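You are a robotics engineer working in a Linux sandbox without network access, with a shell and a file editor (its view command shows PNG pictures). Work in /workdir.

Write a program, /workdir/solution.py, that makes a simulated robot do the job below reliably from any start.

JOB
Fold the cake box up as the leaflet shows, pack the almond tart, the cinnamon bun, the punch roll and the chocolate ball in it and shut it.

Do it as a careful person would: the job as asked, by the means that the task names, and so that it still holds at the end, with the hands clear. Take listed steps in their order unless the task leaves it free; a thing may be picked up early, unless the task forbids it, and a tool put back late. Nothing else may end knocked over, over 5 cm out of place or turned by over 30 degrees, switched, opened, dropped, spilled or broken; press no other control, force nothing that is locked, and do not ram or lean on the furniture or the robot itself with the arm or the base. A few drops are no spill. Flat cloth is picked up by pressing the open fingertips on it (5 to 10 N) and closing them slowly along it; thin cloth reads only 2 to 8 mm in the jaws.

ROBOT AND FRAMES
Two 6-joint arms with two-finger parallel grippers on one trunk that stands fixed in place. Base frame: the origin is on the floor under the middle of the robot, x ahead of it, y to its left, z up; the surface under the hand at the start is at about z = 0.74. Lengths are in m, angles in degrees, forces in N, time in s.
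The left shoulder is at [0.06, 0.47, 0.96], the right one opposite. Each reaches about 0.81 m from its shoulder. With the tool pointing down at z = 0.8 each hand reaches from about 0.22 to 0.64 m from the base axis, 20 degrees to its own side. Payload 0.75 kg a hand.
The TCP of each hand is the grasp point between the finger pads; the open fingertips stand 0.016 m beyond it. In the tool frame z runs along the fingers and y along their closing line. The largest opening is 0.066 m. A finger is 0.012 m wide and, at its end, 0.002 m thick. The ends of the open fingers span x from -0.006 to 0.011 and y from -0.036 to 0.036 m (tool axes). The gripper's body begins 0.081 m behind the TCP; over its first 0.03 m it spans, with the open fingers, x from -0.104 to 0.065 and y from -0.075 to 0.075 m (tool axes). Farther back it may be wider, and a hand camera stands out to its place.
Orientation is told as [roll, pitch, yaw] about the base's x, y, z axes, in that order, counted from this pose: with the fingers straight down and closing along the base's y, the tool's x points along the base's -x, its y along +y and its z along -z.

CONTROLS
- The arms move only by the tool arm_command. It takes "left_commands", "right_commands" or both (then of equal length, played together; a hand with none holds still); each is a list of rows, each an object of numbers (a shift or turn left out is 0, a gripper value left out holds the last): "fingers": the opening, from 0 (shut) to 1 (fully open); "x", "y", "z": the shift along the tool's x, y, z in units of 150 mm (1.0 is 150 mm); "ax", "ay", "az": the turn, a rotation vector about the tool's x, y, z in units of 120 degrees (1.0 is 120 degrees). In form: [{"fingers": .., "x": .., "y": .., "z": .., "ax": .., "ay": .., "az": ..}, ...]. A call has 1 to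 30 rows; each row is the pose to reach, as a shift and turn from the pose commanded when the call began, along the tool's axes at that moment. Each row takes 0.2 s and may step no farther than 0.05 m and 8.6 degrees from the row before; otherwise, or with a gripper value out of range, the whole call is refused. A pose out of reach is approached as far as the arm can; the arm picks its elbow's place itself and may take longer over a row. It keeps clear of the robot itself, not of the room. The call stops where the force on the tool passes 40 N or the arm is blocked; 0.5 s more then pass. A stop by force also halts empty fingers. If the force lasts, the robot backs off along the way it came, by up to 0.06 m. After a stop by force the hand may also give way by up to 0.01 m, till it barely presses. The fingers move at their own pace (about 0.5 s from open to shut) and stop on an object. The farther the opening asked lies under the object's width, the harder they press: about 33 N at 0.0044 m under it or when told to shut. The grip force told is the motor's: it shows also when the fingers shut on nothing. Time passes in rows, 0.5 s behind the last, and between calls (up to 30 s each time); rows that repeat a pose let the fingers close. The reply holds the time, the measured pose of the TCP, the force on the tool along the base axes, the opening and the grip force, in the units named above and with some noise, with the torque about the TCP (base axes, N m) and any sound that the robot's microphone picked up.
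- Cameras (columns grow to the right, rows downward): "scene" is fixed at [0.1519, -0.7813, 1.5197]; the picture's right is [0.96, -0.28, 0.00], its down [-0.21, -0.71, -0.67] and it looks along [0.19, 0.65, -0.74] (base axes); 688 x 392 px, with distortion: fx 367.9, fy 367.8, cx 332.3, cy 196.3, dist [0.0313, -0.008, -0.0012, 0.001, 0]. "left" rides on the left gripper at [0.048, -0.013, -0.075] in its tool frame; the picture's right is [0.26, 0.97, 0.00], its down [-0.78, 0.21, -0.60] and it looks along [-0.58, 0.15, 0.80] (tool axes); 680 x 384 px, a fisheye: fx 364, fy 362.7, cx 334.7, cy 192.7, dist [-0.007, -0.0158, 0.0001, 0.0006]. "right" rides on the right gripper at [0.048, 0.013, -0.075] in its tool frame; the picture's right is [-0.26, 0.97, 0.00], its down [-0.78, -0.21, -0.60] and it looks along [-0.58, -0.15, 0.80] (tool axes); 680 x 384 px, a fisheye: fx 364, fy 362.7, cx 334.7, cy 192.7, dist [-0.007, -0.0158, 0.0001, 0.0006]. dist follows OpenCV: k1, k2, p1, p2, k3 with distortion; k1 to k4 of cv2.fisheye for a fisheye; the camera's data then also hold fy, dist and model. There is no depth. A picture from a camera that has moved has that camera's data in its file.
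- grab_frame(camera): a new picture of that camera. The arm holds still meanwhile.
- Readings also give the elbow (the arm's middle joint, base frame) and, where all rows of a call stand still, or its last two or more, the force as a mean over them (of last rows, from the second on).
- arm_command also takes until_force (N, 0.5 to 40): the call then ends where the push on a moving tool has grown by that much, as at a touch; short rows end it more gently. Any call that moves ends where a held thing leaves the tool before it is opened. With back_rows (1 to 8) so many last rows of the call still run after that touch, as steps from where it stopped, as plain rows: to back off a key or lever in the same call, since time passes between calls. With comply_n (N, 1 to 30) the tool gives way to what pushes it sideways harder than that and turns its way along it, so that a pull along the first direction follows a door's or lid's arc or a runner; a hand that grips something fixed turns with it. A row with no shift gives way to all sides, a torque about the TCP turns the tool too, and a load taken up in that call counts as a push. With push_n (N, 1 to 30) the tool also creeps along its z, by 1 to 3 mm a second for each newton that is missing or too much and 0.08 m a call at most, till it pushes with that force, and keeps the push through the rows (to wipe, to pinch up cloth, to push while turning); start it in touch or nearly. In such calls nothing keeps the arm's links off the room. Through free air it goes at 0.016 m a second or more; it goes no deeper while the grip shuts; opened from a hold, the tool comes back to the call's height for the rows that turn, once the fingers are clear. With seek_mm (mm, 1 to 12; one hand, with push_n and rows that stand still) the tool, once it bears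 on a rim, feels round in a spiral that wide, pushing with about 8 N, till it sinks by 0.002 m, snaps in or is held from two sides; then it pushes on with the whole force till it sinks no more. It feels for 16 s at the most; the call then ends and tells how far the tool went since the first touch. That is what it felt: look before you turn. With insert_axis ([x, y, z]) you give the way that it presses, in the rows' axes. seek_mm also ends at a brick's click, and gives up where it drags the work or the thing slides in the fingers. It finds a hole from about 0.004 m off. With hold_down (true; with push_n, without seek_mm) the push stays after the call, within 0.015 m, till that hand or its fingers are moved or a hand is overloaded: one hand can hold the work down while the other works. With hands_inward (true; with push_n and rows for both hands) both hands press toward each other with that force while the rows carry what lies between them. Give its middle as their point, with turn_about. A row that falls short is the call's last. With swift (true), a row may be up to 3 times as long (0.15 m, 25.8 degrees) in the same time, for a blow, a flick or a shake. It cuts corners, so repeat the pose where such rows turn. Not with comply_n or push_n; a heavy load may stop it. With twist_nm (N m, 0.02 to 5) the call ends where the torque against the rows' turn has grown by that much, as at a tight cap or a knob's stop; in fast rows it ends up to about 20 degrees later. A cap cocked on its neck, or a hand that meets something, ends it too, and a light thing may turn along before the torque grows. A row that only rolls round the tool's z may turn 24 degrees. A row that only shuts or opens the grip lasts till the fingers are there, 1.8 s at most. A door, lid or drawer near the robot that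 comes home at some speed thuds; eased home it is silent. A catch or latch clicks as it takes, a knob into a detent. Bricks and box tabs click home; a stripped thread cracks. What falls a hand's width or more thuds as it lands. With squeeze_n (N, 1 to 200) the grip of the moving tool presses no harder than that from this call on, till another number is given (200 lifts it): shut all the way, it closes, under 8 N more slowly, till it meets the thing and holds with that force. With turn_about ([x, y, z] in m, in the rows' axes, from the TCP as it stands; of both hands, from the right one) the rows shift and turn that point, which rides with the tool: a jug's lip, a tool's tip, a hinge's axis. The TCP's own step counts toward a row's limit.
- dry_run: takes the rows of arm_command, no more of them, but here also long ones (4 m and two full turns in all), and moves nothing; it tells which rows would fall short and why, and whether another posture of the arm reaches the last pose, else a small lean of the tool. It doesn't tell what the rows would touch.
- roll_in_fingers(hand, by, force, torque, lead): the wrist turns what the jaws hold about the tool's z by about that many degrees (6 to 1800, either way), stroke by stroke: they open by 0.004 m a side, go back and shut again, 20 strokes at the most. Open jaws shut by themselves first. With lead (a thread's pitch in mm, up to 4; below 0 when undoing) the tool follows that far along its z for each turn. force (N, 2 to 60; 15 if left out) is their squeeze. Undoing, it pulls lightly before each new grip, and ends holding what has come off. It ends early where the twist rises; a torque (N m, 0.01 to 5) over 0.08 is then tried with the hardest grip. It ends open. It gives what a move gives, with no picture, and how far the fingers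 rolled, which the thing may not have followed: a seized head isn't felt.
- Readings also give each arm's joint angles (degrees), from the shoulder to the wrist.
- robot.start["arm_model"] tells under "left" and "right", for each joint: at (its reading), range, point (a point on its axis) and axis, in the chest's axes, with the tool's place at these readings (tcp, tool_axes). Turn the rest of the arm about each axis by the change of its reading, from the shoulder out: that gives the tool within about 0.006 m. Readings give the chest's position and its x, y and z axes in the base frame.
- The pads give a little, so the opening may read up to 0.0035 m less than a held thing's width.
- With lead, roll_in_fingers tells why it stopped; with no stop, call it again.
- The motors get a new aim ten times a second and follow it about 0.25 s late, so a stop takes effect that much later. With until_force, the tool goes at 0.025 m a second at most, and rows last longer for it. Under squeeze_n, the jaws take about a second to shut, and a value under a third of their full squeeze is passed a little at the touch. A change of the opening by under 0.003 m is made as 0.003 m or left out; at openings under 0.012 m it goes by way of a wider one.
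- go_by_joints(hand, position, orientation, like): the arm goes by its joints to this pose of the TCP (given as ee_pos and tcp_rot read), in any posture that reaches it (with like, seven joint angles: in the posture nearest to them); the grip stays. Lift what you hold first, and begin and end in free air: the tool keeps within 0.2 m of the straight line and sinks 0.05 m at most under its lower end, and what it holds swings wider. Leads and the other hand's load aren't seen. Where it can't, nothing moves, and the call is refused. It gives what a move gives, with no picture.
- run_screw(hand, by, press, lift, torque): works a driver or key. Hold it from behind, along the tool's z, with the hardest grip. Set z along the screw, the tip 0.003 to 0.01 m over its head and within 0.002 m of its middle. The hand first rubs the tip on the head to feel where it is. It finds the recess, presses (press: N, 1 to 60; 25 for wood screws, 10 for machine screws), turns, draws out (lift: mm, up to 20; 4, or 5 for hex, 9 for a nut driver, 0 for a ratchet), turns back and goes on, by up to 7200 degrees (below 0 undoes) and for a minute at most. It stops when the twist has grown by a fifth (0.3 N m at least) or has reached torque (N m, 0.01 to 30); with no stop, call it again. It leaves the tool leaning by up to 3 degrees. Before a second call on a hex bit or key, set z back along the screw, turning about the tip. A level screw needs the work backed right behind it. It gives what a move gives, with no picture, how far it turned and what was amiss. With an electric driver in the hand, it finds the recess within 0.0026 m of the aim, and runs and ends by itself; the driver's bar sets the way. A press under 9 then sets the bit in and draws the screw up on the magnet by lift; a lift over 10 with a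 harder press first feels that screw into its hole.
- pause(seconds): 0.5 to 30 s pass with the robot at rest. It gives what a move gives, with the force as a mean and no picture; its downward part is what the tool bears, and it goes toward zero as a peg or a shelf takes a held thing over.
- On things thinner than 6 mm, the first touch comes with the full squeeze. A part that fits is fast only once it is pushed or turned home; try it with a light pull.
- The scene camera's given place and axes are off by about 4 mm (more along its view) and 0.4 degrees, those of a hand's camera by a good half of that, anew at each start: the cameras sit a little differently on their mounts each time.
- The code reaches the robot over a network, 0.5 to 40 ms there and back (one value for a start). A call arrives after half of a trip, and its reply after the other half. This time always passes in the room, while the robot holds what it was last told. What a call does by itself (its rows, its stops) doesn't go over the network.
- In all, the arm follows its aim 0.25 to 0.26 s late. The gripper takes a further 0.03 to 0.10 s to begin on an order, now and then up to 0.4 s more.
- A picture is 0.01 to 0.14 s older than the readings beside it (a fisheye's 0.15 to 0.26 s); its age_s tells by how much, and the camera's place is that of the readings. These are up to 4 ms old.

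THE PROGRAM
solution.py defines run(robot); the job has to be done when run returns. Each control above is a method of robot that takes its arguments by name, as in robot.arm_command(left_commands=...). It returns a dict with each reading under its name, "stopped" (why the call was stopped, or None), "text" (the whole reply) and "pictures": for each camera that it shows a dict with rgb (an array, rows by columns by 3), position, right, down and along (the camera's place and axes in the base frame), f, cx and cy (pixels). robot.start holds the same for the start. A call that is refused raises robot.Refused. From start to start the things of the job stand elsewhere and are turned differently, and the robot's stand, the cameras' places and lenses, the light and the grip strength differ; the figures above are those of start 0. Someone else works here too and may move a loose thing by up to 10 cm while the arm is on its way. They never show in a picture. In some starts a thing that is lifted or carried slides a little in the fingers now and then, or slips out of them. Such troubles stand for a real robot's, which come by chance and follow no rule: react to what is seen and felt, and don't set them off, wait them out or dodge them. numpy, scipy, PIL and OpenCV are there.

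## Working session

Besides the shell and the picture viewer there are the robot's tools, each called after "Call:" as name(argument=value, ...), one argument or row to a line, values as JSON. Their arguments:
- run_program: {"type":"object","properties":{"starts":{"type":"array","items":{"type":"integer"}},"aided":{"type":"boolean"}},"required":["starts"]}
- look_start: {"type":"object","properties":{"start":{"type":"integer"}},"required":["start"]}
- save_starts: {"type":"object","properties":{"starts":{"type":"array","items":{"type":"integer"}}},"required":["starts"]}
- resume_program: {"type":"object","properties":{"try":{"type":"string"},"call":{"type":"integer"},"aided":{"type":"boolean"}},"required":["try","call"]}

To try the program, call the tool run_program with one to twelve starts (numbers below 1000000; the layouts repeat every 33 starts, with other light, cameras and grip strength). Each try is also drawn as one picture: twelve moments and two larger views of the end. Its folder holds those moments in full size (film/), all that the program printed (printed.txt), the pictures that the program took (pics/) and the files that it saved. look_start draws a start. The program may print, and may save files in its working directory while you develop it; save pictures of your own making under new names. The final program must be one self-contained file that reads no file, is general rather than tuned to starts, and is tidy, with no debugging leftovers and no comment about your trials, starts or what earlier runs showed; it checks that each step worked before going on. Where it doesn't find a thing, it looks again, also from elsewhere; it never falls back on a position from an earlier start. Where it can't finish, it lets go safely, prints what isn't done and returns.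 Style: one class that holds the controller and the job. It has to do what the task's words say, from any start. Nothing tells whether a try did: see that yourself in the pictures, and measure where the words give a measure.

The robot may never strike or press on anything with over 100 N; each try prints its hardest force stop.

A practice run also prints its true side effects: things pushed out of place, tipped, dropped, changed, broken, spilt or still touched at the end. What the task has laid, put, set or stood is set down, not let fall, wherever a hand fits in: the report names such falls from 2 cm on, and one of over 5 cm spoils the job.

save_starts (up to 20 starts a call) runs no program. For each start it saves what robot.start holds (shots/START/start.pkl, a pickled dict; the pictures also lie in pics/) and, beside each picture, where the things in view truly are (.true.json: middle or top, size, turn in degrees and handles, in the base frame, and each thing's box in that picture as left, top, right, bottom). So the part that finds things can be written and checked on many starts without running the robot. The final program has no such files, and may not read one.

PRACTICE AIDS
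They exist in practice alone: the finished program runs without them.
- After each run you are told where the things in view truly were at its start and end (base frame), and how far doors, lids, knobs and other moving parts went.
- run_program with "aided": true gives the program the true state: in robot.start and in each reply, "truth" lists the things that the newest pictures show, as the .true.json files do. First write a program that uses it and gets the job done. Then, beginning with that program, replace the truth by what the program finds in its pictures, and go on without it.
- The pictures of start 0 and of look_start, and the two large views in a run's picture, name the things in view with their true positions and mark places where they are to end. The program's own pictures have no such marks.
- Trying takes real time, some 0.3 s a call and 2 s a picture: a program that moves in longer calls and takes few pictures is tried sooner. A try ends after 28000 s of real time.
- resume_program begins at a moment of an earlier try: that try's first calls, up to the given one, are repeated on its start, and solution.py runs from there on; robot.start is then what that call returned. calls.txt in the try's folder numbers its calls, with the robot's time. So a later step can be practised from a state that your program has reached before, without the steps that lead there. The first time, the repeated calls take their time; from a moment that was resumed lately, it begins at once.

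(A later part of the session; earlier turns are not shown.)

```bash
cd /workdir && cut -c1-200 runs/057_start28/printed.txt | grep -v "closed\|squeeze\| down" | sed 's/side+ 91 side- 91//; s/\[[0-9. ,-]*\.[0-9]*, [0-9. ,-]*\]*$//' | head -92 | cut -c1-175
```

```text
[517] see right 1.00 box [ 388.  -126.1  179.7] err [-0.6  1.4  0. ] {'top': (90, 86), 'flap': (-3, 0)} 
[520] see right 0.98 box [ 389.1 -126.4  179.7] err [ 0.4  1.2 -0. ] {} 
[530] flap rolled: in (-8.3, 2.8) out (41.3, 14.6) op 51.0 g 5.5 F 3,26 | 18.4
[531] flap rolled: in (-8.1, 3.0) out (37.2, 24.3) op 50.0 g 2.9 F 3,27 | 32.0
[532] flap rolled: in (-8.0, 3.3) out (32.0, 31.4) op 48.9 g 5.8 F 4,25 | 43.3
[533] flap rolled: in (-5.7, 3.6) out (27.2, 35.6) op 45.9 g 4.1 F 5,22 | 51.2
[541] see right 0.97 box [ 387.8 -125.9  179.6] err [-0.8  1.6 -0.1] {'top': (90, 86), 'flap': (23, 22)} 
[552] flap rolled: in (-10.3, 2.9) out (35.9, 14.0) op 47.5 g 6.7 F 1,25 | 39.5
[553] flap rolled: in (-10.1, 3.1) out (29.0, 21.6) op 43.2 g 0.0 F 0,25 | 23.4
[554] flap rolled: in (-10.3, 3.3) out (24.8, 27.9) op 42.9 g 0.1 F 2,24 | 23.4
[555] flap rolled: in (-10.0, 3.5) out (16.9, 29.6) op 37.5 g 0.0 F 1,21 | 23.4
[563] see right 0.96 box [ 388.6 -128.1  179.4] err [-0.8  1.6 -0.2] {'top': (90, 86), 'flap': (24, 23)} 
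[574] flap rolled: in (-9.9, 3.0) out (35.5, 13.7) op 46.7 g 5.5 F 1,24 | 41.0
[575] flap rolled: in (-9.6, 3.2) out (29.7, 21.9) op 43.5 g 0.1 F 1,23 | 23.7
[576] flap rolled: in (-9.5, 3.3) out (25.7, 27.8) op 42.9 g 0.1 F 2,24 | 23.7
[577] flap rolled: in (-10.3, 3.9) out (16.2, 29.0) op 36.5 g 0.1 F 2,21 | 23.7
[585] see right 0.97 box [ 389.3 -130.8  179.2] err [-0.4  1.5 -0.2] {'top': (90, 86), 'flap': (25, 24)} 
[596] flap rolled: in (-9.6, 2.7) out (35.1, 13.2) op 45.9 g 4.1 F 1,23 | 41.5
[597] flap rolled: in (-9.6, 2.9) out (30.2, 21.6) op 44.0 g 7.2 F 3,27 | 56.2
[598] flap rolled: in (-0.8, 3.8) out (34.2, 28.5) op 42.9 g 4.3 F 4,23 | 46.0
[599] flap rolled: in (0.2, 4.2) out (30.0, 32.7) op 41.3 g 14.0 F 6,26 | 54.0
[607] see right 0.98 box [ 389.9 -125.2  179.2] err [-0.9  1.5 -0.1] {'top': (90, 86), 'flap': (26, 25)} 
[618] flap rolled: in (-11.3, 3.0) out (33.7, 13.6) op 46.2 g 4.7 F 2,22 | 44.1
[619] flap rolled: in (-11.0, 3.2) out (28.6, 21.6) op 43.7 g 6.0 F 3,27 | 59.2
[620] flap rolled: in (-11.1, 3.3) out (23.0, 27.1) op 41.6 g 0.0 F 2,22 | 72.1
[621] flap rolled: in (-9.8, 3.9) out (17.8, 30.4) op 38.3 g 4.8 F 3,23 | 82.3
[629] see right 0.89 box [ 389.6 -126.1  179.1] err [-1.2  1.2  0. ] {'top': (90, 86), 'flap': (42, 41)} 
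[640] flap slid: in (-10.4, 2.7) out (2.0, 2.7) op 12.4 g 1.0 F 2,24 | 81.3
[641] flap rolled: in (-10.3, 2.9) out (4.1, 6.9) op 14.9 g 0.1 F 4,26 | 93.4
[642] flap rolled: in (-10.0, 2.6) out (0.8, 3.2) op 10.8 g 0.7 F 1,21 | 86.4
[648] see right 1.00 box [ 390.  -120.   179.4] err [-1.3  0.8 -0. ] {'top': (90, 86), 'flap': (52, 51)} 
checkpoint  648 t 807.0
[651] see right 0.94 box [ 390.9 -121.5  179.2] err [-0.3 -0.4 -0.2] {'top': (89, 86), 'heel+': (78, 82), 'wing+': (0, 0)} 
[654] see right 0.88 box [ 391.2 -121.6  179. ] err [-0.1 -0.8 -0.3] {'inner': (90, 94), 'heel+': (78, 82)} 
[665] wing+ rolled: in (-2.8, 2.8) out (42.9, 13.8) op 47.0 g 5.8 F 6,27 | 17.1
[666] wing+ rolled: in (-3.0, 3.2) out (38.9, 23.1) op 46.4 g 4.1 F 7,26 | 30.0
[667] wing+ rolled: in (-0.7, 3.7) out (34.8, 29.1) op 43.7 g 6.2 F 7,22 | 38.9
[668] wing+ rolled: in (0.1, 3.9) out (30.4, 34.2) op 42.9 g 6.1 F 8,24 | 47.2
[676] see right 0.93 box [ 390.7 -120.7  179.4] err [-0.5  0.5 -0.1] {'top': (89, 86), 'heel+': (77, 82), 'wing+': (13, 20)} 
[687] wing+ rolled: in (-9.1, 2.8) out (38.2, 13.9) op 48.6 g 7.0 F 8,26 | 37.2
[688] wing+ rolled: in (-9.3, 3.4) out (30.5, 22.3) op 44.0 g 0.1 F 8,23 | 21.8
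[689] wing+ rolled: in (-9.6, 3.9) out (25.6, 28.3) op 42.9 g 0.0 F 9,26 | 21.8
[690] wing+ rolled: in (-10.0, 4.1) out (17.2, 29.9) op 37.5 g 0.0 F 6,19 | 21.8
[698] see right 0.92 box [ 388.6 -120.4  179.5] err [-1.2  0.7  0.2] {'top': (89, 86), 'heel+': (78, 82), 'wing+': (16, 22)} 
[714] wing+ rolled: in (-4.0, 3.0) out (38.2, 13.6) op 43.5 g 2.4 F 7,23 | 37.3
[715] wing+ rolled: in (-4.2, 3.5) out (34.0, 22.0) op 42.4 g 7.0 F 10,27 | 50.6
[716] wing+ rolled: in (-4.4, 4.0) out (29.1, 28.1) op 41.3 g 3.3 F 8,24 | 61.7
[717] wing+ rolled: in (-0.3, 4.7) out (26.6, 31.7) op 38.1 g 8.7 F 8,22 | 68.0
[725] see right 0.94 box [ 389.7 -119.2  180. ] err [-0.8  0.6  0.1] {'top': (89, 86), 'heel+': (78, 82), 'wing+': (30, 33)} 
[739] wing+ slid: in (-9.1, 2.5) out (3.3, 2.5) op 12.4 g 0.9 F 6,27 | 81.1
[740] wing+ rolled: in (-9.0, 3.2) out (0.0, 6.7) op 9.7 g 0.0 F 10,28 | 106.4
[741] wing+ rolled: in (-9.6, 4.2) out (-4.0, 9.6) op 7.8 g 0.1 F 10,26 | 127.8
[742] wing+ rolled: in (-8.8, 2.8) out (2.8, 3.6) op 11.6 g 0.0 F 1,15 | 85.9
[748] see right 0.96 box [ 398.3 -119.2  180.3] err [-0.1  0.8  0. ] {'top': (89, 86), 'heel+': (77, 82), 'wing+': (66, 66)} 
[753] pinched: tips [ 88.2 238.5  31.1] [ 87.5 238.5  31.3] op 0.8 g 28.4 F [-4. -2. -0.] | box [ 400.3 -118.6  180.3] 0 flap 51  wing+ 76
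[754] bent: tips [ 59.1 236.9  24.3] [ 58.5 236.9  23.8] op 0.8 g 28.5 F [3. 2. 8.] | box [ 397.8 -117.8  180.8] 0 flap 51  wing+ 134
[755] slack: tips [ 59.6 238.3  17.1] [ 52.9 238.4  12. ] op 8.4 g 1.2 F [-6. -1. -1.] | box [ 397.8 -117.8  180.8] 0 flap 51  wing+ 147
[756] lagged: tips [ 59.5 239.3   9.4] [ 36.  239.5   4.5] op 24.0 g 0.8 F [-4. -2. -1.] | box [ 398.3 -117.8  180.7] 0 flap 51  wing+ 162
[757] flat 12: tips [ 59.1 238.9   7.7] [ 35.8 239.2   3.2] op 23.8 g 0.1 F [-0. -0.  9.] | box [ 398.2 -117.8  180.8] 0 flap 51  wing+ 167
[759] again: tips [ 71.4 237.7  22. ] [ 70.8 237.7  21.5] op 0.8 g 29.0 F [6. 1. 3.] | box [ 404.  -115.7  181.8] 2 flap 51  wing+ 129
[765] see right 0.94 box [ 397.4 -120.1  179.7] err [-1.   0.4  0.1] {'top': (89, 85), 'heel+': (78, 82), 'wing+': (72, 86)} 
[770] pinched: tips [ 86.8 236.7  29.6] [ 86.  236.7  29.8] op 0.8 g 28.7 F [-3. -2.  0.] | box [ 395.6 -120.6  179.8] 0 flap 50  wing+ 77
[771] bent: tips [ 60.4 235.3  22.8] [ 59.9 235.3  22.2] op 0.8 g 28.9 F [5. 1. 4.] | box [ 397.7 -120.8  179.9] 0 flap 50  wing+ 135
[772] slack: tips [ 61.5 236.7  16. ] [ 55.  236.7  11.1] op 8.1 g 0.9 F [-6. -1. -1.] | box [ 398.7 -120.9  179.7] 0 flap 50  wing+ 146
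[773] lagged: tips [ 61.3 237.3   8.4] [ 38.3 237.5   3.5] op 23.5 g 0.1 F [-4.  0.  2.] | box [ 399.2 -120.8  180.1] 0 flap 50  wing+ 164
[774] flat 12: tips [ 62.3 237.2   8.1] [ 36.9 237.4   3. ] op 25.9 g 0.0 F [ 1. -0. 17.] | box [ 399.7 -120.8  180.1] 0 flap 50  wing+ 163
[776] again: tips [ 71.3 235.6  21.8] [ 70.7 235.6  21.3] op 0.8 g 29.6 F [6. 0. 3.] | box [ 402.7 -119.8  180.9] 2 flap 50  wing+ 129
[782] see right 0.95 box [ 397.6 -122.   179.1] err [-0.5  1.2 -0.2] {'top': (89, 85), 'heel+': (78, 82), 'wing+': (83, 87)} 
checkpoint  782 t 976.8
[785] pinched: tips [-82.6  -0.7  36.4] [-83.4  -0.7  36.4] op 0.8 g 29.0 F [0. 2. 3.] | box [ 398.4 -121.9  178.5] 2 
[786] carried: tips [-82.6  -0.3  36.8] [-83.4  -0.3  36.8] op 0.8 g 29.4 F [0. 0. 2.] | box [396.7 -56.4 159.4] 2 
[791] see right 0.94 box [395.6 -55.3 159.6] err [-0.8  0.9 -0. ] {'inner': (90, 94), 'wing+': (83, 87)} 
checkpoint  791 t 990.4
[794] see right 0.98 box [396.5 -56.6 159.5] err [ 0.1 -0.6 -0. ] {'wing-': (1, 1)} 
[797] see right 0.90 box [396.2 -56.3 159.6] err [-0.1 -0.3  0.1] {} 
[807] wing- rolled: in (-6.6, 3.0) out (42.2, 14.9) op 50.2 g 5.2 F 2,26 | 18.8
[808] wing- rolled: in (-6.7, 3.0) out (37.8, 24.5) op 49.4 g 2.7 F -4,28 | 32.5
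[809] wing- rolled: in (-7.0, 3.7) out (28.5, 28.9) op 43.5 g 0.1 F -1,19 | 11.7
[810] wing- rolled: in (-6.9, 3.8) out (24.0, 33.3) op 42.7 g 0.2 F 1,23 | 11.7
[818] see right 0.96 box [396.  -56.7 159.4] err [-0.5 -0.4 -0. ] {'wing-': (11, 12)} 
[829] wing- rolled: in (-10.5, 2.8) out (40.2, 15.0) op 52.1 g 5.5 F 2,27 | 29.4
[830] wing- rolled: in (-10.2, 3.1) out (35.6, 25.0) op 50.8 g 1.1 F -1,26 | 44.2
[831] wing- rolled: in (-8.8, 3.5) out (30.5, 31.2) op 48.1 g 3.9 F -1,22 | 54.7
[832] wing- rolled: in (0.2, 4.1) out (30.6, 33.6) op 42.4 g 0.1 F 4,17 | 33.8
[840] see right 0.95 box [389.4 -55.3 158.3] err [-0.7 -0.6  0. ] {'wing-': (24, 25)} 
[850] wing- rolled: in (-11.5, 2.9) out (35.0, 13.9) op 47.8 g 2.5 F 1,28 | 43.6
[851] wing- rolled: in (-4.0, 3.4) out (37.7, 23.4) op 46.2 g 7.0 F 3,20 | 32.3
[852] wing- rolled: in (-3.9, 3.6) out (33.5, 29.8) op 45.6 g 4.6 F 3,26 | 42.4
[853] STOP stopped in row 4 (right hand): the held thing left the tool; the commanded pose is now the measured one: tips [-82.4 240.4   6.1] [-111.1  240.9   34. ] op 40.0 g 7
[854] wing- rolled: in (2.2, 5.7) out (30.6, 33.4) op 39.7 g 6.6 F 4,28 | 48.8
[862] see right 0.91 box [386.7 -51.8 156.9] err [-0.4  0.1  0. ] {'wing-': (25, 25)} 
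[873] wing- rolled: in (-10.3, 3.1) out (35.1, 13.8) op 46.7 g 9.2 F -1,26 | 43.2
```

```bash
cd /workdir && wc -l core.py job.py dev.py && cat core.py
```

```text
  541 core.py
  567 job.py
   66 dev.py
 1174 total
import re

import cv2
import numpy as np
from scipy.ndimage import map_coordinates
from scipy.spatial.transform import Rotation

# Lengths are in millimetres and angles in degrees, except in calls to the robot.
TABLE = 740.0
HANDS = ('left', 'right')
SIDE = {'right': 1, 'left': -1}
DOWN = np.diag([-1.0, 1.0, -1.0])
EX, EY, EZ = np.eye(3)

# The arm: upper arm (forward, up), forearm, wrist to TCP.
UPPER, FORE, HAND = np.array([59.6, 0.0, 300.0]), 300.0, 199.7
TIP = np.array([3.7, 0.0, 16.0])
# Silhouette lines of the finger nearer to the hand camera and of the farther one.
FINGER_LINES = np.array([
    [[[9, 4.4, 14], [14, 18.1, -14]], [[7, -0.2, 16], [1.5, -0.25, 16]], [[-1.45, 0, 14], [-3.95, 0, -14]]],
    [[[9, 5.6, 14], [14, 20.5, -14]], [[7, -0.25, 16], [1.5, -0.25, 16]], [[-1.15, 0, 14], [-7.0, 0, -14]]]])


class Trouble(Exception):
    """A step could not be done."""


class Stopped(Trouble):
    """A move was cut short."""


def mirrored(half):
    return half + [(-x, y) for x, y in half[::-1]]


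def blank():
    """The panels of the box: name -> (parent, point on the crease, crease axis, outline), lying flat.

    The origin is the middle of the floor; y runs towards the lid and x towards the right side.
    """
    panels = {
        'floor': (None, (0, 0), (1, 0), mirrored([(83.5, -87.1), (83.5, 87.1)])),
        'front': ('floor', (0, -87.1), (-1, 0), mirrored([(84.3, -139.2), (84.3, -87.1)])),
        'top': ('front', (0, -139.2), (-1, 0), mirrored([(81.3, -143.9), (82.5, -139.2)])),
        'inner': ('top', (0, -143.9), (-1, 0), mirrored(
            [(29.5, -194.5), (30.5, -196.2), (62, -196.2), (63, -194.5), (78.5, -194.5), (81.3, -143.9)])),
        'back': ('floor', (0, 87.1), (1, 0), mirrored([(83, 87.1), (83, 139.3)])),
        'lid': ('back', (0, 139.3), (1, 0), mirrored([(80.3, 139.3), (80.3, 307)])),
        'flap': ('lid', (0, 307), (1, 0), mirrored([(75, 307), (64, 352.4)])),
    }
    for s, tag in ((1, '+'), (-1, '-')):
        for name, parent, point, axis, outline in (
                ('side', 'floor', (83.5, 0), (0, -s), [(83.5, -84.7), (135.6, -84.7), (135.6, 84.7), (83.5, 84.7)]),
                ('ear', 'side' + tag, (110, -84.7), (-1, 0),
                 [(86, -144.4), (124.5, -144.4), (134.5, -126), (134.5, -84.7), (86, -84.7)]),
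                ('heel', 'side' + tag, (110, 84.7), (1, 0),
                 [(86.3, 84.7), (134.5, 84.7), (134.5, 122.5), (124.3, 142), (86.3, 142)]),
                ('wing', 'lid', (80.3, 222), (0, -s),
                 [(80.3, 143.8), (88, 146.5), (96, 152), (110.3, 168), (124.3, 192), (124.3, 284.6), (80.3, 302)])):
            panels[name + tag] = (parent, (s * point[0], point[1]), axis, [(s * x, y) for x, y in outline][::s])
    return panels


PANELS = blank()
NAMES = list(PANELS)
SLOTS = [[(s * 28, -84), (s * 28, -80.3), (s * 64.5, -80.3), (s * 64.5, -84)][::s] for s in (1, -1)]

# Layout of the estimated state: for each arm its joint offsets, base shift and camera mount;
# the scene camera's mount; the box's place (x, y, yaw) and its creases; the error of one picture.
ARM = {'left': 0, 'right': 15}
SCENE, BOX, SHOT, SIZE = 30, 36, 53, 59
CREASE = {name: BOX + 2 + i for i, name in enumerate(NAMES) if i}


def turn(axis, angle=None):
    """Rotation matrix about a unit axis, or of a rotation vector."""
    axis = np.asarray(axis, float)
    return cv2.Rodrigues(np.radians(axis if angle is None else axis * angle))[0]


def turn_vector(R):
    return Rotation.from_matrix(R).as_rotvec(degrees=True)


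def unit(v):
    v = np.asarray(v, float)
    return v / (np.linalg.norm(v, axis=-1, keepdims=True) + 1e-12)


def wrap(angle):
    return (angle + 180) % 360 - 180


def chain(hand, q):
    """TCP, tool axes and the (point, axis) of each joint at joint angles q."""
    s = SIDE[hand]
    shoulder = np.array([60.0, -470.0 * s, 960.0])
    A = turn(EZ, s * q[0])
    elbow = shoulder + A @ turn(EY, q[1]) @ UPPER
    F = A @ turn(EY, q[1] + q[2])
    wrist = elbow + FORE * F[:, 2]
    G = F @ turn(EZ, s * q[3])
    R = G @ turn(EY, q[4]) @ turn(EZ, s * q[5])
    joints = [(shoulder, s * EZ), (shoulder, A[:, 1]), (elbow, A[:, 1]),
              (wrist, s * F[:, 2]), (wrist, G[:, 1]), (wrist, s * R[:, 2])]
    return wrist + HAND * R[:, 2], R, joints


def solve(hand, p, R, like=None):
    """Joint angles of a tool pose, in the wrist posture nearest to `like`; None out of reach."""
    s = SIDE[hand]
    w = p - HAND * R[:, 2] - [60.0, -470.0 * s, 960.0]
    d, upper = np.linalg.norm(w), np.linalg.norm(UPPER)
    if not 60 < d < upper + FORE:
        return None
    heading, slope = np.degrees([np.arctan2(w[1], w[0]), np.arctan2(np.hypot(w[0], w[1]), w[2])])
    lift = slope - np.degrees(np.arccos((upper ** 2 + d * d - FORE ** 2) / (2 * upper * d))
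                              + np.arctan2(UPPER[0], UPPER[2]))
    fore = slope + np.degrees(np.arccos((FORE ** 2 + d * d - upper ** 2) / (2 * FORE * d)))
    M = (turn(EZ, heading) @ turn(EY, fore)).T @ R
    bend, roll = np.degrees([np.arccos(np.clip(M[2, 2], -1, 1)), np.arctan2(M[1, 2], M[0, 2])])
    if like is not None and abs(wrap(s * roll - like[3])) > 90:
        bend, roll = -bend, wrap(roll + 180)
    N = (turn(EZ, roll) @ turn(EY, bend)).T @ M
    return np.array([s * heading, lift, fore - lift, s * roll, bend, s * np.degrees(np.arctan2(N[1, 0], N[0, 0]))])


def servo_error(hand, q, press=0.0):
    """How far each joint sags past its command while the tool presses down, and how far friction holds it back."""
    p, R, joints = chain(hand, q)
    shoulder, elbow, wrist = joints[0][0], joints[2][0], joints[3][0]
    weights = [(shoulder + 0.65 * (elbow - shoulder), 8.8, 1), (elbow + 0.6 * (wrist - elbow), 8.3, 2),
               (wrist + R @ [-8, 0, 90], 7.4, 5), (p + R @ TIP, -press, 5)]
    load = np.array([sum(w * (a[1] * (c[0] - o[0]) - a[0] * (c[1] - o[1])) for c, w, k in weights if k >= j) / 1000
                     for j, (o, a) in enumerate(joints)])
    return load * [0, 0.152, 0.145, 0.85, 0.8, 0], np.array([0.24, 0.3 + 0.055 * abs(load[1]), 0.46, 0.15, 0.1, 0.38])


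def project(lens, position, axes, points):
    """Pixels of points for a camera at `position` whose `axes` are its right, down and along."""
    x, y, z = np.moveaxis((points - position) @ axes, -1, 0)
    k = lens['dist']
    if lens['model'] == 'fisheye':
        r = np.hypot(x, y) + 1e-9
        t = np.arctan2(r, z)
        scale = t * np.polyval([k[3], k[2], k[1], k[0], 1], t * t) / r
        u, v, unseen = x * scale, y * scale, t > 1.35
    else:
        x, y = x / np.maximum(z, 1), y / np.maximum(z, 1)
        r = x * x + y * y
        scale = np.polyval([k[4], k[1], k[0], 1], r)
        u = x * scale + 2 * k[2] * x * y + k[3] * (r + 2 * x * x)
        v = y * scale + 2 * k[3] * x * y + k[2] * (r + 2 * y * y)
        unseen = r > 2.5
    pixels = np.stack([u * lens['f'] + lens['cx'], v * lens['fy'] + lens['cy']], -1)
    pixels[unseen] = -1000
    return pixels


def panel_frames(x):
    """For each panel the rotation and shift that take its flat coordinates to the base frame."""
    frames = {'floor': (turn(EZ, x[BOX + 2]), np.array([x[BOX], x[BOX + 1], TABLE + 1]))}
    for name in NAMES[1:]:
        parent, point, axis, _ = PANELS[name]
        R, t = frames[parent]
        folded = R @ turn([*axis, 0], x[CREASE[name]])
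        frames[name] = folded, t + (R - folded) @ [*point, 0]
    return frames


def inside(outline, points):
    a = np.asarray(outline, float)
    b = np.roll(a, -1, 0)
    x, y = points[:, :1], points[:, 1:2]
    spans = (a[:, 1] > y) != (b[:, 1] > y)
    return (spans & (x < a[:, 0] + (y - a[:, 1]) * (b[:, 0] - a[:, 0]) / (b[:, 1] - a[:, 1] + 1e-9))).sum(1) % 2 == 1


def first_hit(frames, origin, points):
    """Distance along the rays from origin through the points to the nearest card, and that panel's index."""
    rays = unit(points - origin)
    depth, which = np.full(len(rays), np.inf), np.full(len(rays), -1)
    for i, name in enumerate(NAMES):
        R, t = frames[name]
        o, d = (origin - t) @ R, rays @ R
        s = -o[2] / np.where(abs(d[:, 2]) < 1e-9, 1e-9, d[:, 2])
        at = o[:2] + s[:, None] * d[:, :2]
        hit = (s > 0) & (s < depth) & inside(PANELS[name][3], at)
        if not i:
            hit &= ~inside(SLOTS[0], at) & ~inside(SLOTS[1], at)
        depth[hit], which[hit] = s[hit], i
    return depth, which


def edge_samples(step=5.0):
    """Points along all panel edges: panel index, flat place, direction and inward normal."""
    index, place, along = [], [], []
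    for i, outline in list(enumerate(p[3] for p in PANELS.values())) + [(0, s) for s in SLOTS]:
        corners = np.array(outline, float)
        for a, b in zip(corners, np.roll(corners, -1, 0)):
            length = np.linalg.norm(b - a)
            count = int((length - 3) / step)
            for k in range(count):
                index.append(i)
                place.append([*(a + unit(b - a) * (1.5 + (length - 3) * (k + 0.5) / count)), 0])
                along.append([*unit(b - a), 0])
    return np.array(index), np.array(place), np.array(along), np.cross(EZ, along)


EDGE_PANEL, EDGE_PLACE, EDGE_ALONG, EDGE_INWARD = edge_samples()


class Core:
    def __init__(self, robot):
        self.robot = robot
        self.reading = robot.start
        self.x = np.zeros(SIZE)
        arm = [1, 0.7, 0.7, 3, 3, 4, 6, 6, 4, 0.9, 0.9, 3.4, 0.25, 0.25, 0.25]
        self.P = np.diag(np.square(arm * 2 + [4, 4, 10, 0.5, 0.5, 0.5] + [15, 15, 3] + [0.01] * 14 + [1] * 6))
        self.aim = {}
        self.way = {hand: np.zeros(6) for hand in HANDS}
        self.goal = {}
        self.press = {hand: 0.0 for hand in HANDS}
        self.gap = {hand: 66.0 for hand in HANDS}
        self.merit = 0
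        self.calls = 0  # DEV

    # ---- where the hands and cameras truly are

    def joints(self, hand):
        r = self.reading
        R = Rotation.from_euler('xyz', r[hand + '_tcp_rot'], degrees=True).as_matrix() @ DOWN
        told = np.delete(r[hand + '_joint angles'], 2)
        q = solve(hand, 1000 * np.array(r[hand + '_ee_pos']), R, told)
        return told if q is None or abs(q - told).max() > 0.5 else q

    def tool(self, hand, q=None, x=None):
        x = (self.x if x is None else x)[ARM[hand]:]
        p, R, _ = chain(hand, (self.joints(hand) if q is None else q) + x[:6])
        return p + x[6:9], R

    def joints_for(self, hand, p, R, like=None):
        x = self.x[ARM[hand]:]
        q = solve(hand, p - x[6:9], R, like)
        return None if q is None else q - x[:6]

    def opening(self, hand):
        return 1000 * self.reading[hand + '_opening']

    @staticmethod
    def mount(hand, x):
        """Place and axes of a hand's camera in its tool frame."""
        s, x = SIDE[hand], x[ARM[hand]:]
        axes = np.array([[-0.2560 * s, -0.7757, -0.5768], [0.9667, -0.2054 * s, -0.1527 * s], [0, -0.5967, 0.8025]])
        return np.array([48, 12.45 * s, -74.6]) + axes @ x[9:12], axes @ turn(x[12:15])

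    def camera(self, shot, x=None):
        x = self.x if x is None else x
        if shot['name'] == 'scene':
            axes = np.c_[shot['right'], shot['down'], shot['along']]
            return 1000 * np.array(shot['position']) + axes @ x[SCENE:SCENE + 3], axes @ turn(x[SCENE + 3:SCENE + 6])
        p, R = self.tool(shot['name'], shot['joints'], x)
        place, axes = self.mount(shot['name'], x)
        return p + R @ place + x[SHOT:SHOT + 3], turn(x[SHOT + 3:SHOT + 6]) @ R @ axes

    def call(self, control, **arguments):
        self.calls += 1  # DEV
        try:
            reply = getattr(self.robot, control)(**arguments)
        except self.robot.Refused as refusal:
            print('REFUSED', control, refusal)  # DEV
            raise Stopped(str(refusal)) from refusal
        if 'time' in reply:
            self.reading = reply
        self.reply = reply  # DEV
        return reply

    def photo(self, name):
        if name != 'scene':
            self.call('pause', seconds=0.5)
        shot = dict(self.call('grab_frame', camera=name)['pictures'][name], name=name)
        if name != 'scene':
            shot['joints'], shot['opening'] = self.joints(name), self.opening(name)
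        self.x[SHOT:] = 0
        self.P[SHOT:], self.P[:, SHOT:] = 0, 0
        self.P[SHOT:, SHOT:] = np.diag(np.square([0.5] * 3 + [0.12] * 3))
        return shot

    # ---- fitting the model to pictures

    def fit(self, shot, find_edges, rounds=7, free=None):
        """Updates the state from the edges in one picture; returns the share of the expected edges that agree.

        find_edges(x) gives a function from a state to pixels, the edges' normals there, and a search along those.
        """
        x, P = self.x.copy(), self.P.copy()
        information = np.linalg.inv(self.P)
        for k in range(rounds):
            spread = P + self.P * 0.3 ** k
            pixels, normal, search = find_edges(x)
            if len(normal) < 8:
                self.merit = -np.inf
                return 0.0
            here = pixels(x)
            J = np.zeros((len(here), SIZE))
            for i in free or self.free(shot):
                J[:, i] = ((pixels(x + 0.01 * np.eye(SIZE)[i]) - here) * normal).sum(1) / 0.01
            sigma = np.sqrt(np.einsum('ij,jk,ik->i', J, spread, J))
            offset, found, expected = search(here, np.clip(2.5 * sigma + 2.5, 3, 45))
            step = np.zeros(SIZE)
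            for scale in (1, 0.5, 0.25, 0.25):
                noise = np.hypot(0.7, scale * sigma)
                weight = found / (1 + ((offset - J @ step) / noise) ** 2) / (4 * noise ** 2)
                P = np.linalg.inv(information + J.T @ (J * weight[:, None]))
                step = P @ (J.T @ (weight * offset) - information @ (x - self.x))
            x = x + step
        self.x, self.P = x, (P + P.T) / 2
        self.debug = here, normal, offset, found  # DEV
        agrees = found & (abs(offset - J @ step) < 1.5)
        self.merit = expected @ np.where(agrees, 2, -2)
        return float(expected @ agrees / max(expected.sum(), 20))

    def free(self, shot):
        own = range(SCENE, BOX) if shot['name'] == 'scene' else \
            [*range(ARM[shot['name']], ARM[shot['name']] + 15), *range(SHOT, SIZE)]
        return [*own, *(i for i in range(BOX, SHOT) if self.P[i, i] > 0.001)]

    @staticmethod
    def profiles(image, pixels, normal, reach=48, outside=0.0):
        steps = np.arange(-reach, reach + 0.1, 0.5)
        at = pixels[:, None] + normal[:, None] * steps[:, None]
        return steps, map_coordinates(image, [at[..., 1], at[..., 0]], order=1, cval=outside)

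    @staticmethod
    def best_step(steps, score, width, least):
        """The strongest peak of each row of scores within the width, preferring near ones."""
        peak = (score[:, 1:-1] >= score[:, :-2]) & (score[:, 1:-1] > score[:, 2:]) & (score[:, :-2] > 0) & (score[:, 2:] > 0)
        near = np.clip(1 - 0.5 * (steps[1:-1] / width[:, None]) ** 2, 0, 1) * (abs(steps[1:-1]) <= width[:, None])
        rated = np.where(peak & (score[:, 1:-1] > least), np.minimum(score[:, 1:-1], 6 * least) * near + 0.01 * score[:, 1:-1] * (near > 0), 0)
        k, i = rated.argmax(1) + 1, np.arange(len(score))
        a, b, c = score[i, k - 1], score[i, k], score[i, k + 1]
        return steps[k] + np.clip(0.25 * (a - c) / np.minimum(a - 2 * b + c, -1e-9), -0.5, 0.5), rated.max(1) > 0

    def fit_fingers(self, shot):
        hand = shot['name']
        points, along, core = [], [], []
        for s, lines in zip((SIDE[hand], -SIDE[hand]), FINGER_LINES):
            pad = np.array([0, s * shot['opening'] / 2, 0])
            for a, b in lines * [1, s, 1]:
                for t in np.linspace(0, 1, 10 if abs(a[2] - b[2]) else 5):
                    points.append(pad + a + t * (b - a))
                    along.append(unit(b - a))
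                    core.append(pad + [4, 0.5 * s, 0])
        points, along, core = np.array(points), np.array(along), np.array(core)
        grey = cv2.GaussianBlur(shot['rgb'].astype(np.float32).mean(2), (0, 0), 0.7)

        def find_edges(x):
            def pixels(state, at=points):
                return project(shot, *self.mount(hand, state), at)
            normal = unit(pixels(x, points + 0.1 * along) - pixels(x)) @ [[0, -1], [1, 0]]
            normal *= -np.sign(((pixels(x, core) - pixels(x)) * normal).sum(1))[:, None]

            def search(here, width):
                steps, values = self.profiles(grey, here, normal)
                rise = (values[:, 4:] - values[:, :-4]) * (values[:, :-4] < 0.6 * values[:, 4:])
                return *self.best_step(steps[2:-2], rise, width, 20), np.ones(len(here))
            return pixels, normal, search
        return self.fit(shot, find_edges)

    def box_edges(self, shot):
        rgb = cv2.GaussianBlur(shot['rgb'].astype(np.float32), (0, 0), 0.8)
        brown, blue = (0.73 * rgb[..., 0] - rgb[..., 2]) / 120, rgb[..., 2] / 120
        light, bright = np.log(rgb.mean(2) + 8), rgb.max(2)
        dark = cv2.erode((bright < 0.27 * np.percentile(bright, 90)).astype(np.float32), np.ones((3, 3)))
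        dark = cv2.dilate(dark, np.ones((7, 7)))
        height, width_ = bright.shape

        def find_edges(x, panels=NAMES):
            frames = panel_frames(x)
            eye, axes = self.camera(shot, x)
            R = np.array([frames[n][0] for n in NAMES])[EDGE_PANEL]
            shift = np.array([frames[n][1] for n in NAMES])[EDGE_PANEL]
            points = np.einsum('nij,nj->ni', R, EDGE_PLACE) + shift
            along, inward = np.einsum('nij,nj->ni', R, EDGE_ALONG), np.einsum('nij,nj->ni', R, EDGE_INWARD)
            ray, distance = unit(points - eye), np.linalg.norm(points - eye, axis=1)
            across = unit(np.cross(ray, along))
            facing = (across * inward).sum(1)
            across *= np.sign(facing)[:, None]
            # The silhouette is the edge of whichever face of the card lies farther out.
            place = EDGE_PLACE - 0.8 * np.sign((across * R[:, :, 2]).sum(1))[:, None] * EZ
            gap = across * (distance * 1.6 / shot['f'])[:, None]
            depth_in, own = first_hit(frames, eye, points + gap)
            depth_out, behind = first_hit(frames, eye, points - gap)
            far_out = first_hit(frames, eye, points - 2.2 * gap)[1]
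            uv = project(shot, eye, axes, points)
            seen = (own == EDGE_PANEL) & (abs(facing) > 0.1) & (uv > 3).all(1) & (uv < [width_ - 4, height - 4]).all(1)
            outline = (behind < 0) & (far_out < 0)
            # In front of flat card an upright panel shows as darker.
            level = np.array([abs(frames[n][0][2, 2]) for n in NAMES])
            overlap = (behind >= 0) & (far_out == behind) & (depth_out > distance + 8) & (level[behind] > level[EDGE_PANEL] + 0.4)
            use = seen & (outline | overlap) & np.isin(EDGE_PANEL, [NAMES.index(n) for n in panels])
            panel, place, outline = EDGE_PANEL[use], place[use], outline[use]
            normal = unit(project(shot, eye, axes, points[use] + 0.1 * along[use]) - uv[use]) @ [[0, -1], [1, 0]]
            normal *= np.sign(((project(shot, eye, axes, (points + gap)[use]) - uv[use]) * normal).sum(1))[:, None]

            def pixels(state):
                moved = panel_frames(state)
                turned = np.array([moved[n][0] for n in NAMES])[panel]
                at = np.einsum('nij,nj->ni', turned, place) + np.array([moved[n][1] for n in NAMES])[panel]
                return project(shot, *self.camera(shot, state), at)

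            def search(here, width):
                def rise(image):
                    values = self.profiles(image, here, normal)[1]
                    return values[:, 6:] - values[:, :-6]
                steps, hidden = self.profiles(dark, here, normal, outside=1.0)
                score = np.where(outline[:, None], np.minimum(rise(brown), -rise(blue)), -rise(light))
                score[(hidden[:, 6:] > 0) | (hidden[:, :-6] > 0)] = 0
                clear = hidden[:, abs(steps) < 3].max(1, initial=0) == 0
                return *self.best_step(steps[3:-3], score, width, 0.08), clear * np.where(outline, 1, 0.4)
            return pixels, normal, search
        return find_edges

    def fit_box(self, shot):
        return self.fit(shot, self.box_edges(shot))

    def loosen(self, shift=0.0, yaw=0.0):
        standing = [(i, 1.5) for i in CREASE.values() if abs(self.x[i]) > 8 and self.P[i, i] < 9]
        for i, sigma in [(BOX, shift), (BOX + 1, shift), (BOX + 2, yaw)] + standing:
            self.P[i, i] += sigma ** 2

    def expect(self, name, angle, sigma):
        i = CREASE[name]
        self.x[i] = angle
        self.P[i], self.P[:, i] = 0, 0
        self.P[i, i] = sigma ** 2

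    # ---- moving

    def jump(self, hand, q):
        """Goes by the joints to these angles, which also fixes the pose commanded."""
        way = np.sign(q - self.joints(hand))
        sag, friction = servo_error(hand, q)
        aim = q - sag + friction * way
        p, R, _ = chain(hand, aim)
        position, orientation = np.round(p / 1000, 5), Rotation.from_matrix(R @ DOWN).as_euler('xyz', degrees=True)
        self.call('go_by_joints', hand=hand, position=position.tolist(), orientation=orientation.tolist(),
                  like=np.insert(q, 2, 0).tolist())
        self.aim[hand], self.way[hand], self.goal[hand] = aim, way, q

    def send(self, plans, again=2, **options):
        """Plays rows of (joint aims, opening in mm or None) for one or both hands."""
        steps = {hand: [] for hand in plans}
        for hand, plan in plans.items():
            last = self.aim[hand]
            for aim, opening in plan:
                (p0, R0, _), (p, R, _) = chain(hand, last), chain(hand, aim)
                parts = int(max(np.linalg.norm(p - p0) / 46, np.linalg.norm(turn_vector(R0.T @ R)) / 8.2)) + 1
                steps[hand] += [(last + (aim - last) * (k + 1) / parts, opening) for k in range(parts)]
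                last = aim
        count = max(map(len, steps.values()))
        for first in range(0, count, 30):
            commands = {}
            for hand, plan in steps.items():
                p0, R0, _ = chain(hand, self.aim[hand])
                rows = []
                for k in range(first, min(first + 30, count)):
                    aim, opening = plan[min(k, len(plan) - 1)]
                    p, R, _ = chain(hand, aim)
                    row = dict(zip(('x', 'y', 'z', 'ax', 'ay', 'az'),
                                   [*((p - p0) @ R0 / 150).tolist(), *(turn_vector(R0.T @ R) / 120).tolist()]))
                    if opening is not None:
                        row['fingers'] = float(np.clip(opening / 66, 0, 1))
                    rows.append(row)
                commands[hand + '_commands'] = rows
                self.aim[hand] = aim
            reply = self.call('arm_command', **commands, **options)
            stopped = reply['stopped'] or ''.join(re.findall('out of reach.*', reply['text']))
            if not stopped:
                continue
            self.note('STOP ' + stopped[:150], hand)  # DEV
            for hand in plans:
                q = self.joints(hand)
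                self.aim[hand] = q - servo_error(hand, q)[0]
            # When card slips in the jaws or they let go of it, the robot drops its command: it is given again.
            row = re.search(r'row (\d+)', stopped)
            if row and again and ('left the tool' in stopped or 'short by 0.0 m' in stopped):
                done = first + int(row.group(1)) - 1
                rest = {hand: plan[min(done, len(plan) - 1):] for hand, plan in steps.items()}
                return self.send(rest, again - 1, **options)
            for hand in plans:
                self.goal[hand] = self.joints(hand)
                self.way[hand], self.press[hand], self.gap[hand] = np.zeros(6), 0.0, self.opening(hand)
            raise Stopped(stopped)

    def plan(self, hand, poses, speed=25.0, spin=6.5, press=0.0, jaws=66.0, steady=False):
        """Rows that take the tool through (TCP, axes, opening) poses, making up for sag and friction."""
        q, rows = self.goal[hand], []
        p0, R0 = self.tool(hand, q)
        way, before, told, pressed = self.way[hand], self.gap[hand], self.gap[hand], self.press[hand]
        for p, R, opening in poses:
            twist = turn_vector(R @ R0.T)
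            opening = before if opening is None else opening
            count = int(np.ceil(max(1, np.linalg.norm(p - p0) / speed, np.linalg.norm(twist) / spin,
                                    abs(press - pressed) / 6, abs(opening - before) / jaws)))
            end = self.joints_for(hand, p, R, q)
            if steady and end is not None:
                count = max(count, int(abs(wrap(end - q)).max() / 4) + 1)
            for t in np.arange(1, count + 1) / count:
                new = self.joints_for(hand, p0 + t * (p - p0), turn(twist * t) @ R0, q)
                if new is None:
                    raise Trouble('a place is out of reach')
                way = np.where((abs(new - q) > 0.02) & (not steady), np.sign(new - q), way)
                q = new
                sag, friction = servo_error(hand, q, pressed + t * (press - pressed))
                # The jaws take no step under 3 mm.
                gap = before + t * (opening - before)
                if min(abs(gap - told), abs(gap - opening)) > 3.05 or t == 1:
                    told = gap
                rows.append((q - sag + friction * way, told))
            p0, R0, before, pressed = p, R, opening, press
        self.goal[hand], self.way[hand], self.press[hand], self.gap[hand] = q, way, press, before
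        return rows

    def move(self, hand, poses, speed=25.0, spin=6.5, press=0.0, jaws=66.0, steady=False, wait=0, **options):
        rows = self.plan(hand, poses, speed, spin, press, jaws, steady)
        self.send({hand: rows + rows[-1:] * wait}, **options)

    def trim(self, hand, tolerance=0.7, tries=4):
        """Nudges the joints until the tool has come to its goal."""
        goal = self.goal[hand]
        friction = servo_error(hand, goal)[1]
        for _ in range(tries):
            error = goal - self.joints(hand)
            off = abs(error) * [9, 9, 6, 3.5, 3.5, 1] > 0.6 * tolerance
            if not off.any():
                break
            way = np.where(off, np.sign(error), self.way[hand])
            aim = self.aim[hand] + off * error + 0.8 * friction * (way - self.way[hand])
            self.way[hand] = way
            self.send({hand: [(aim, None)] * 2})
```

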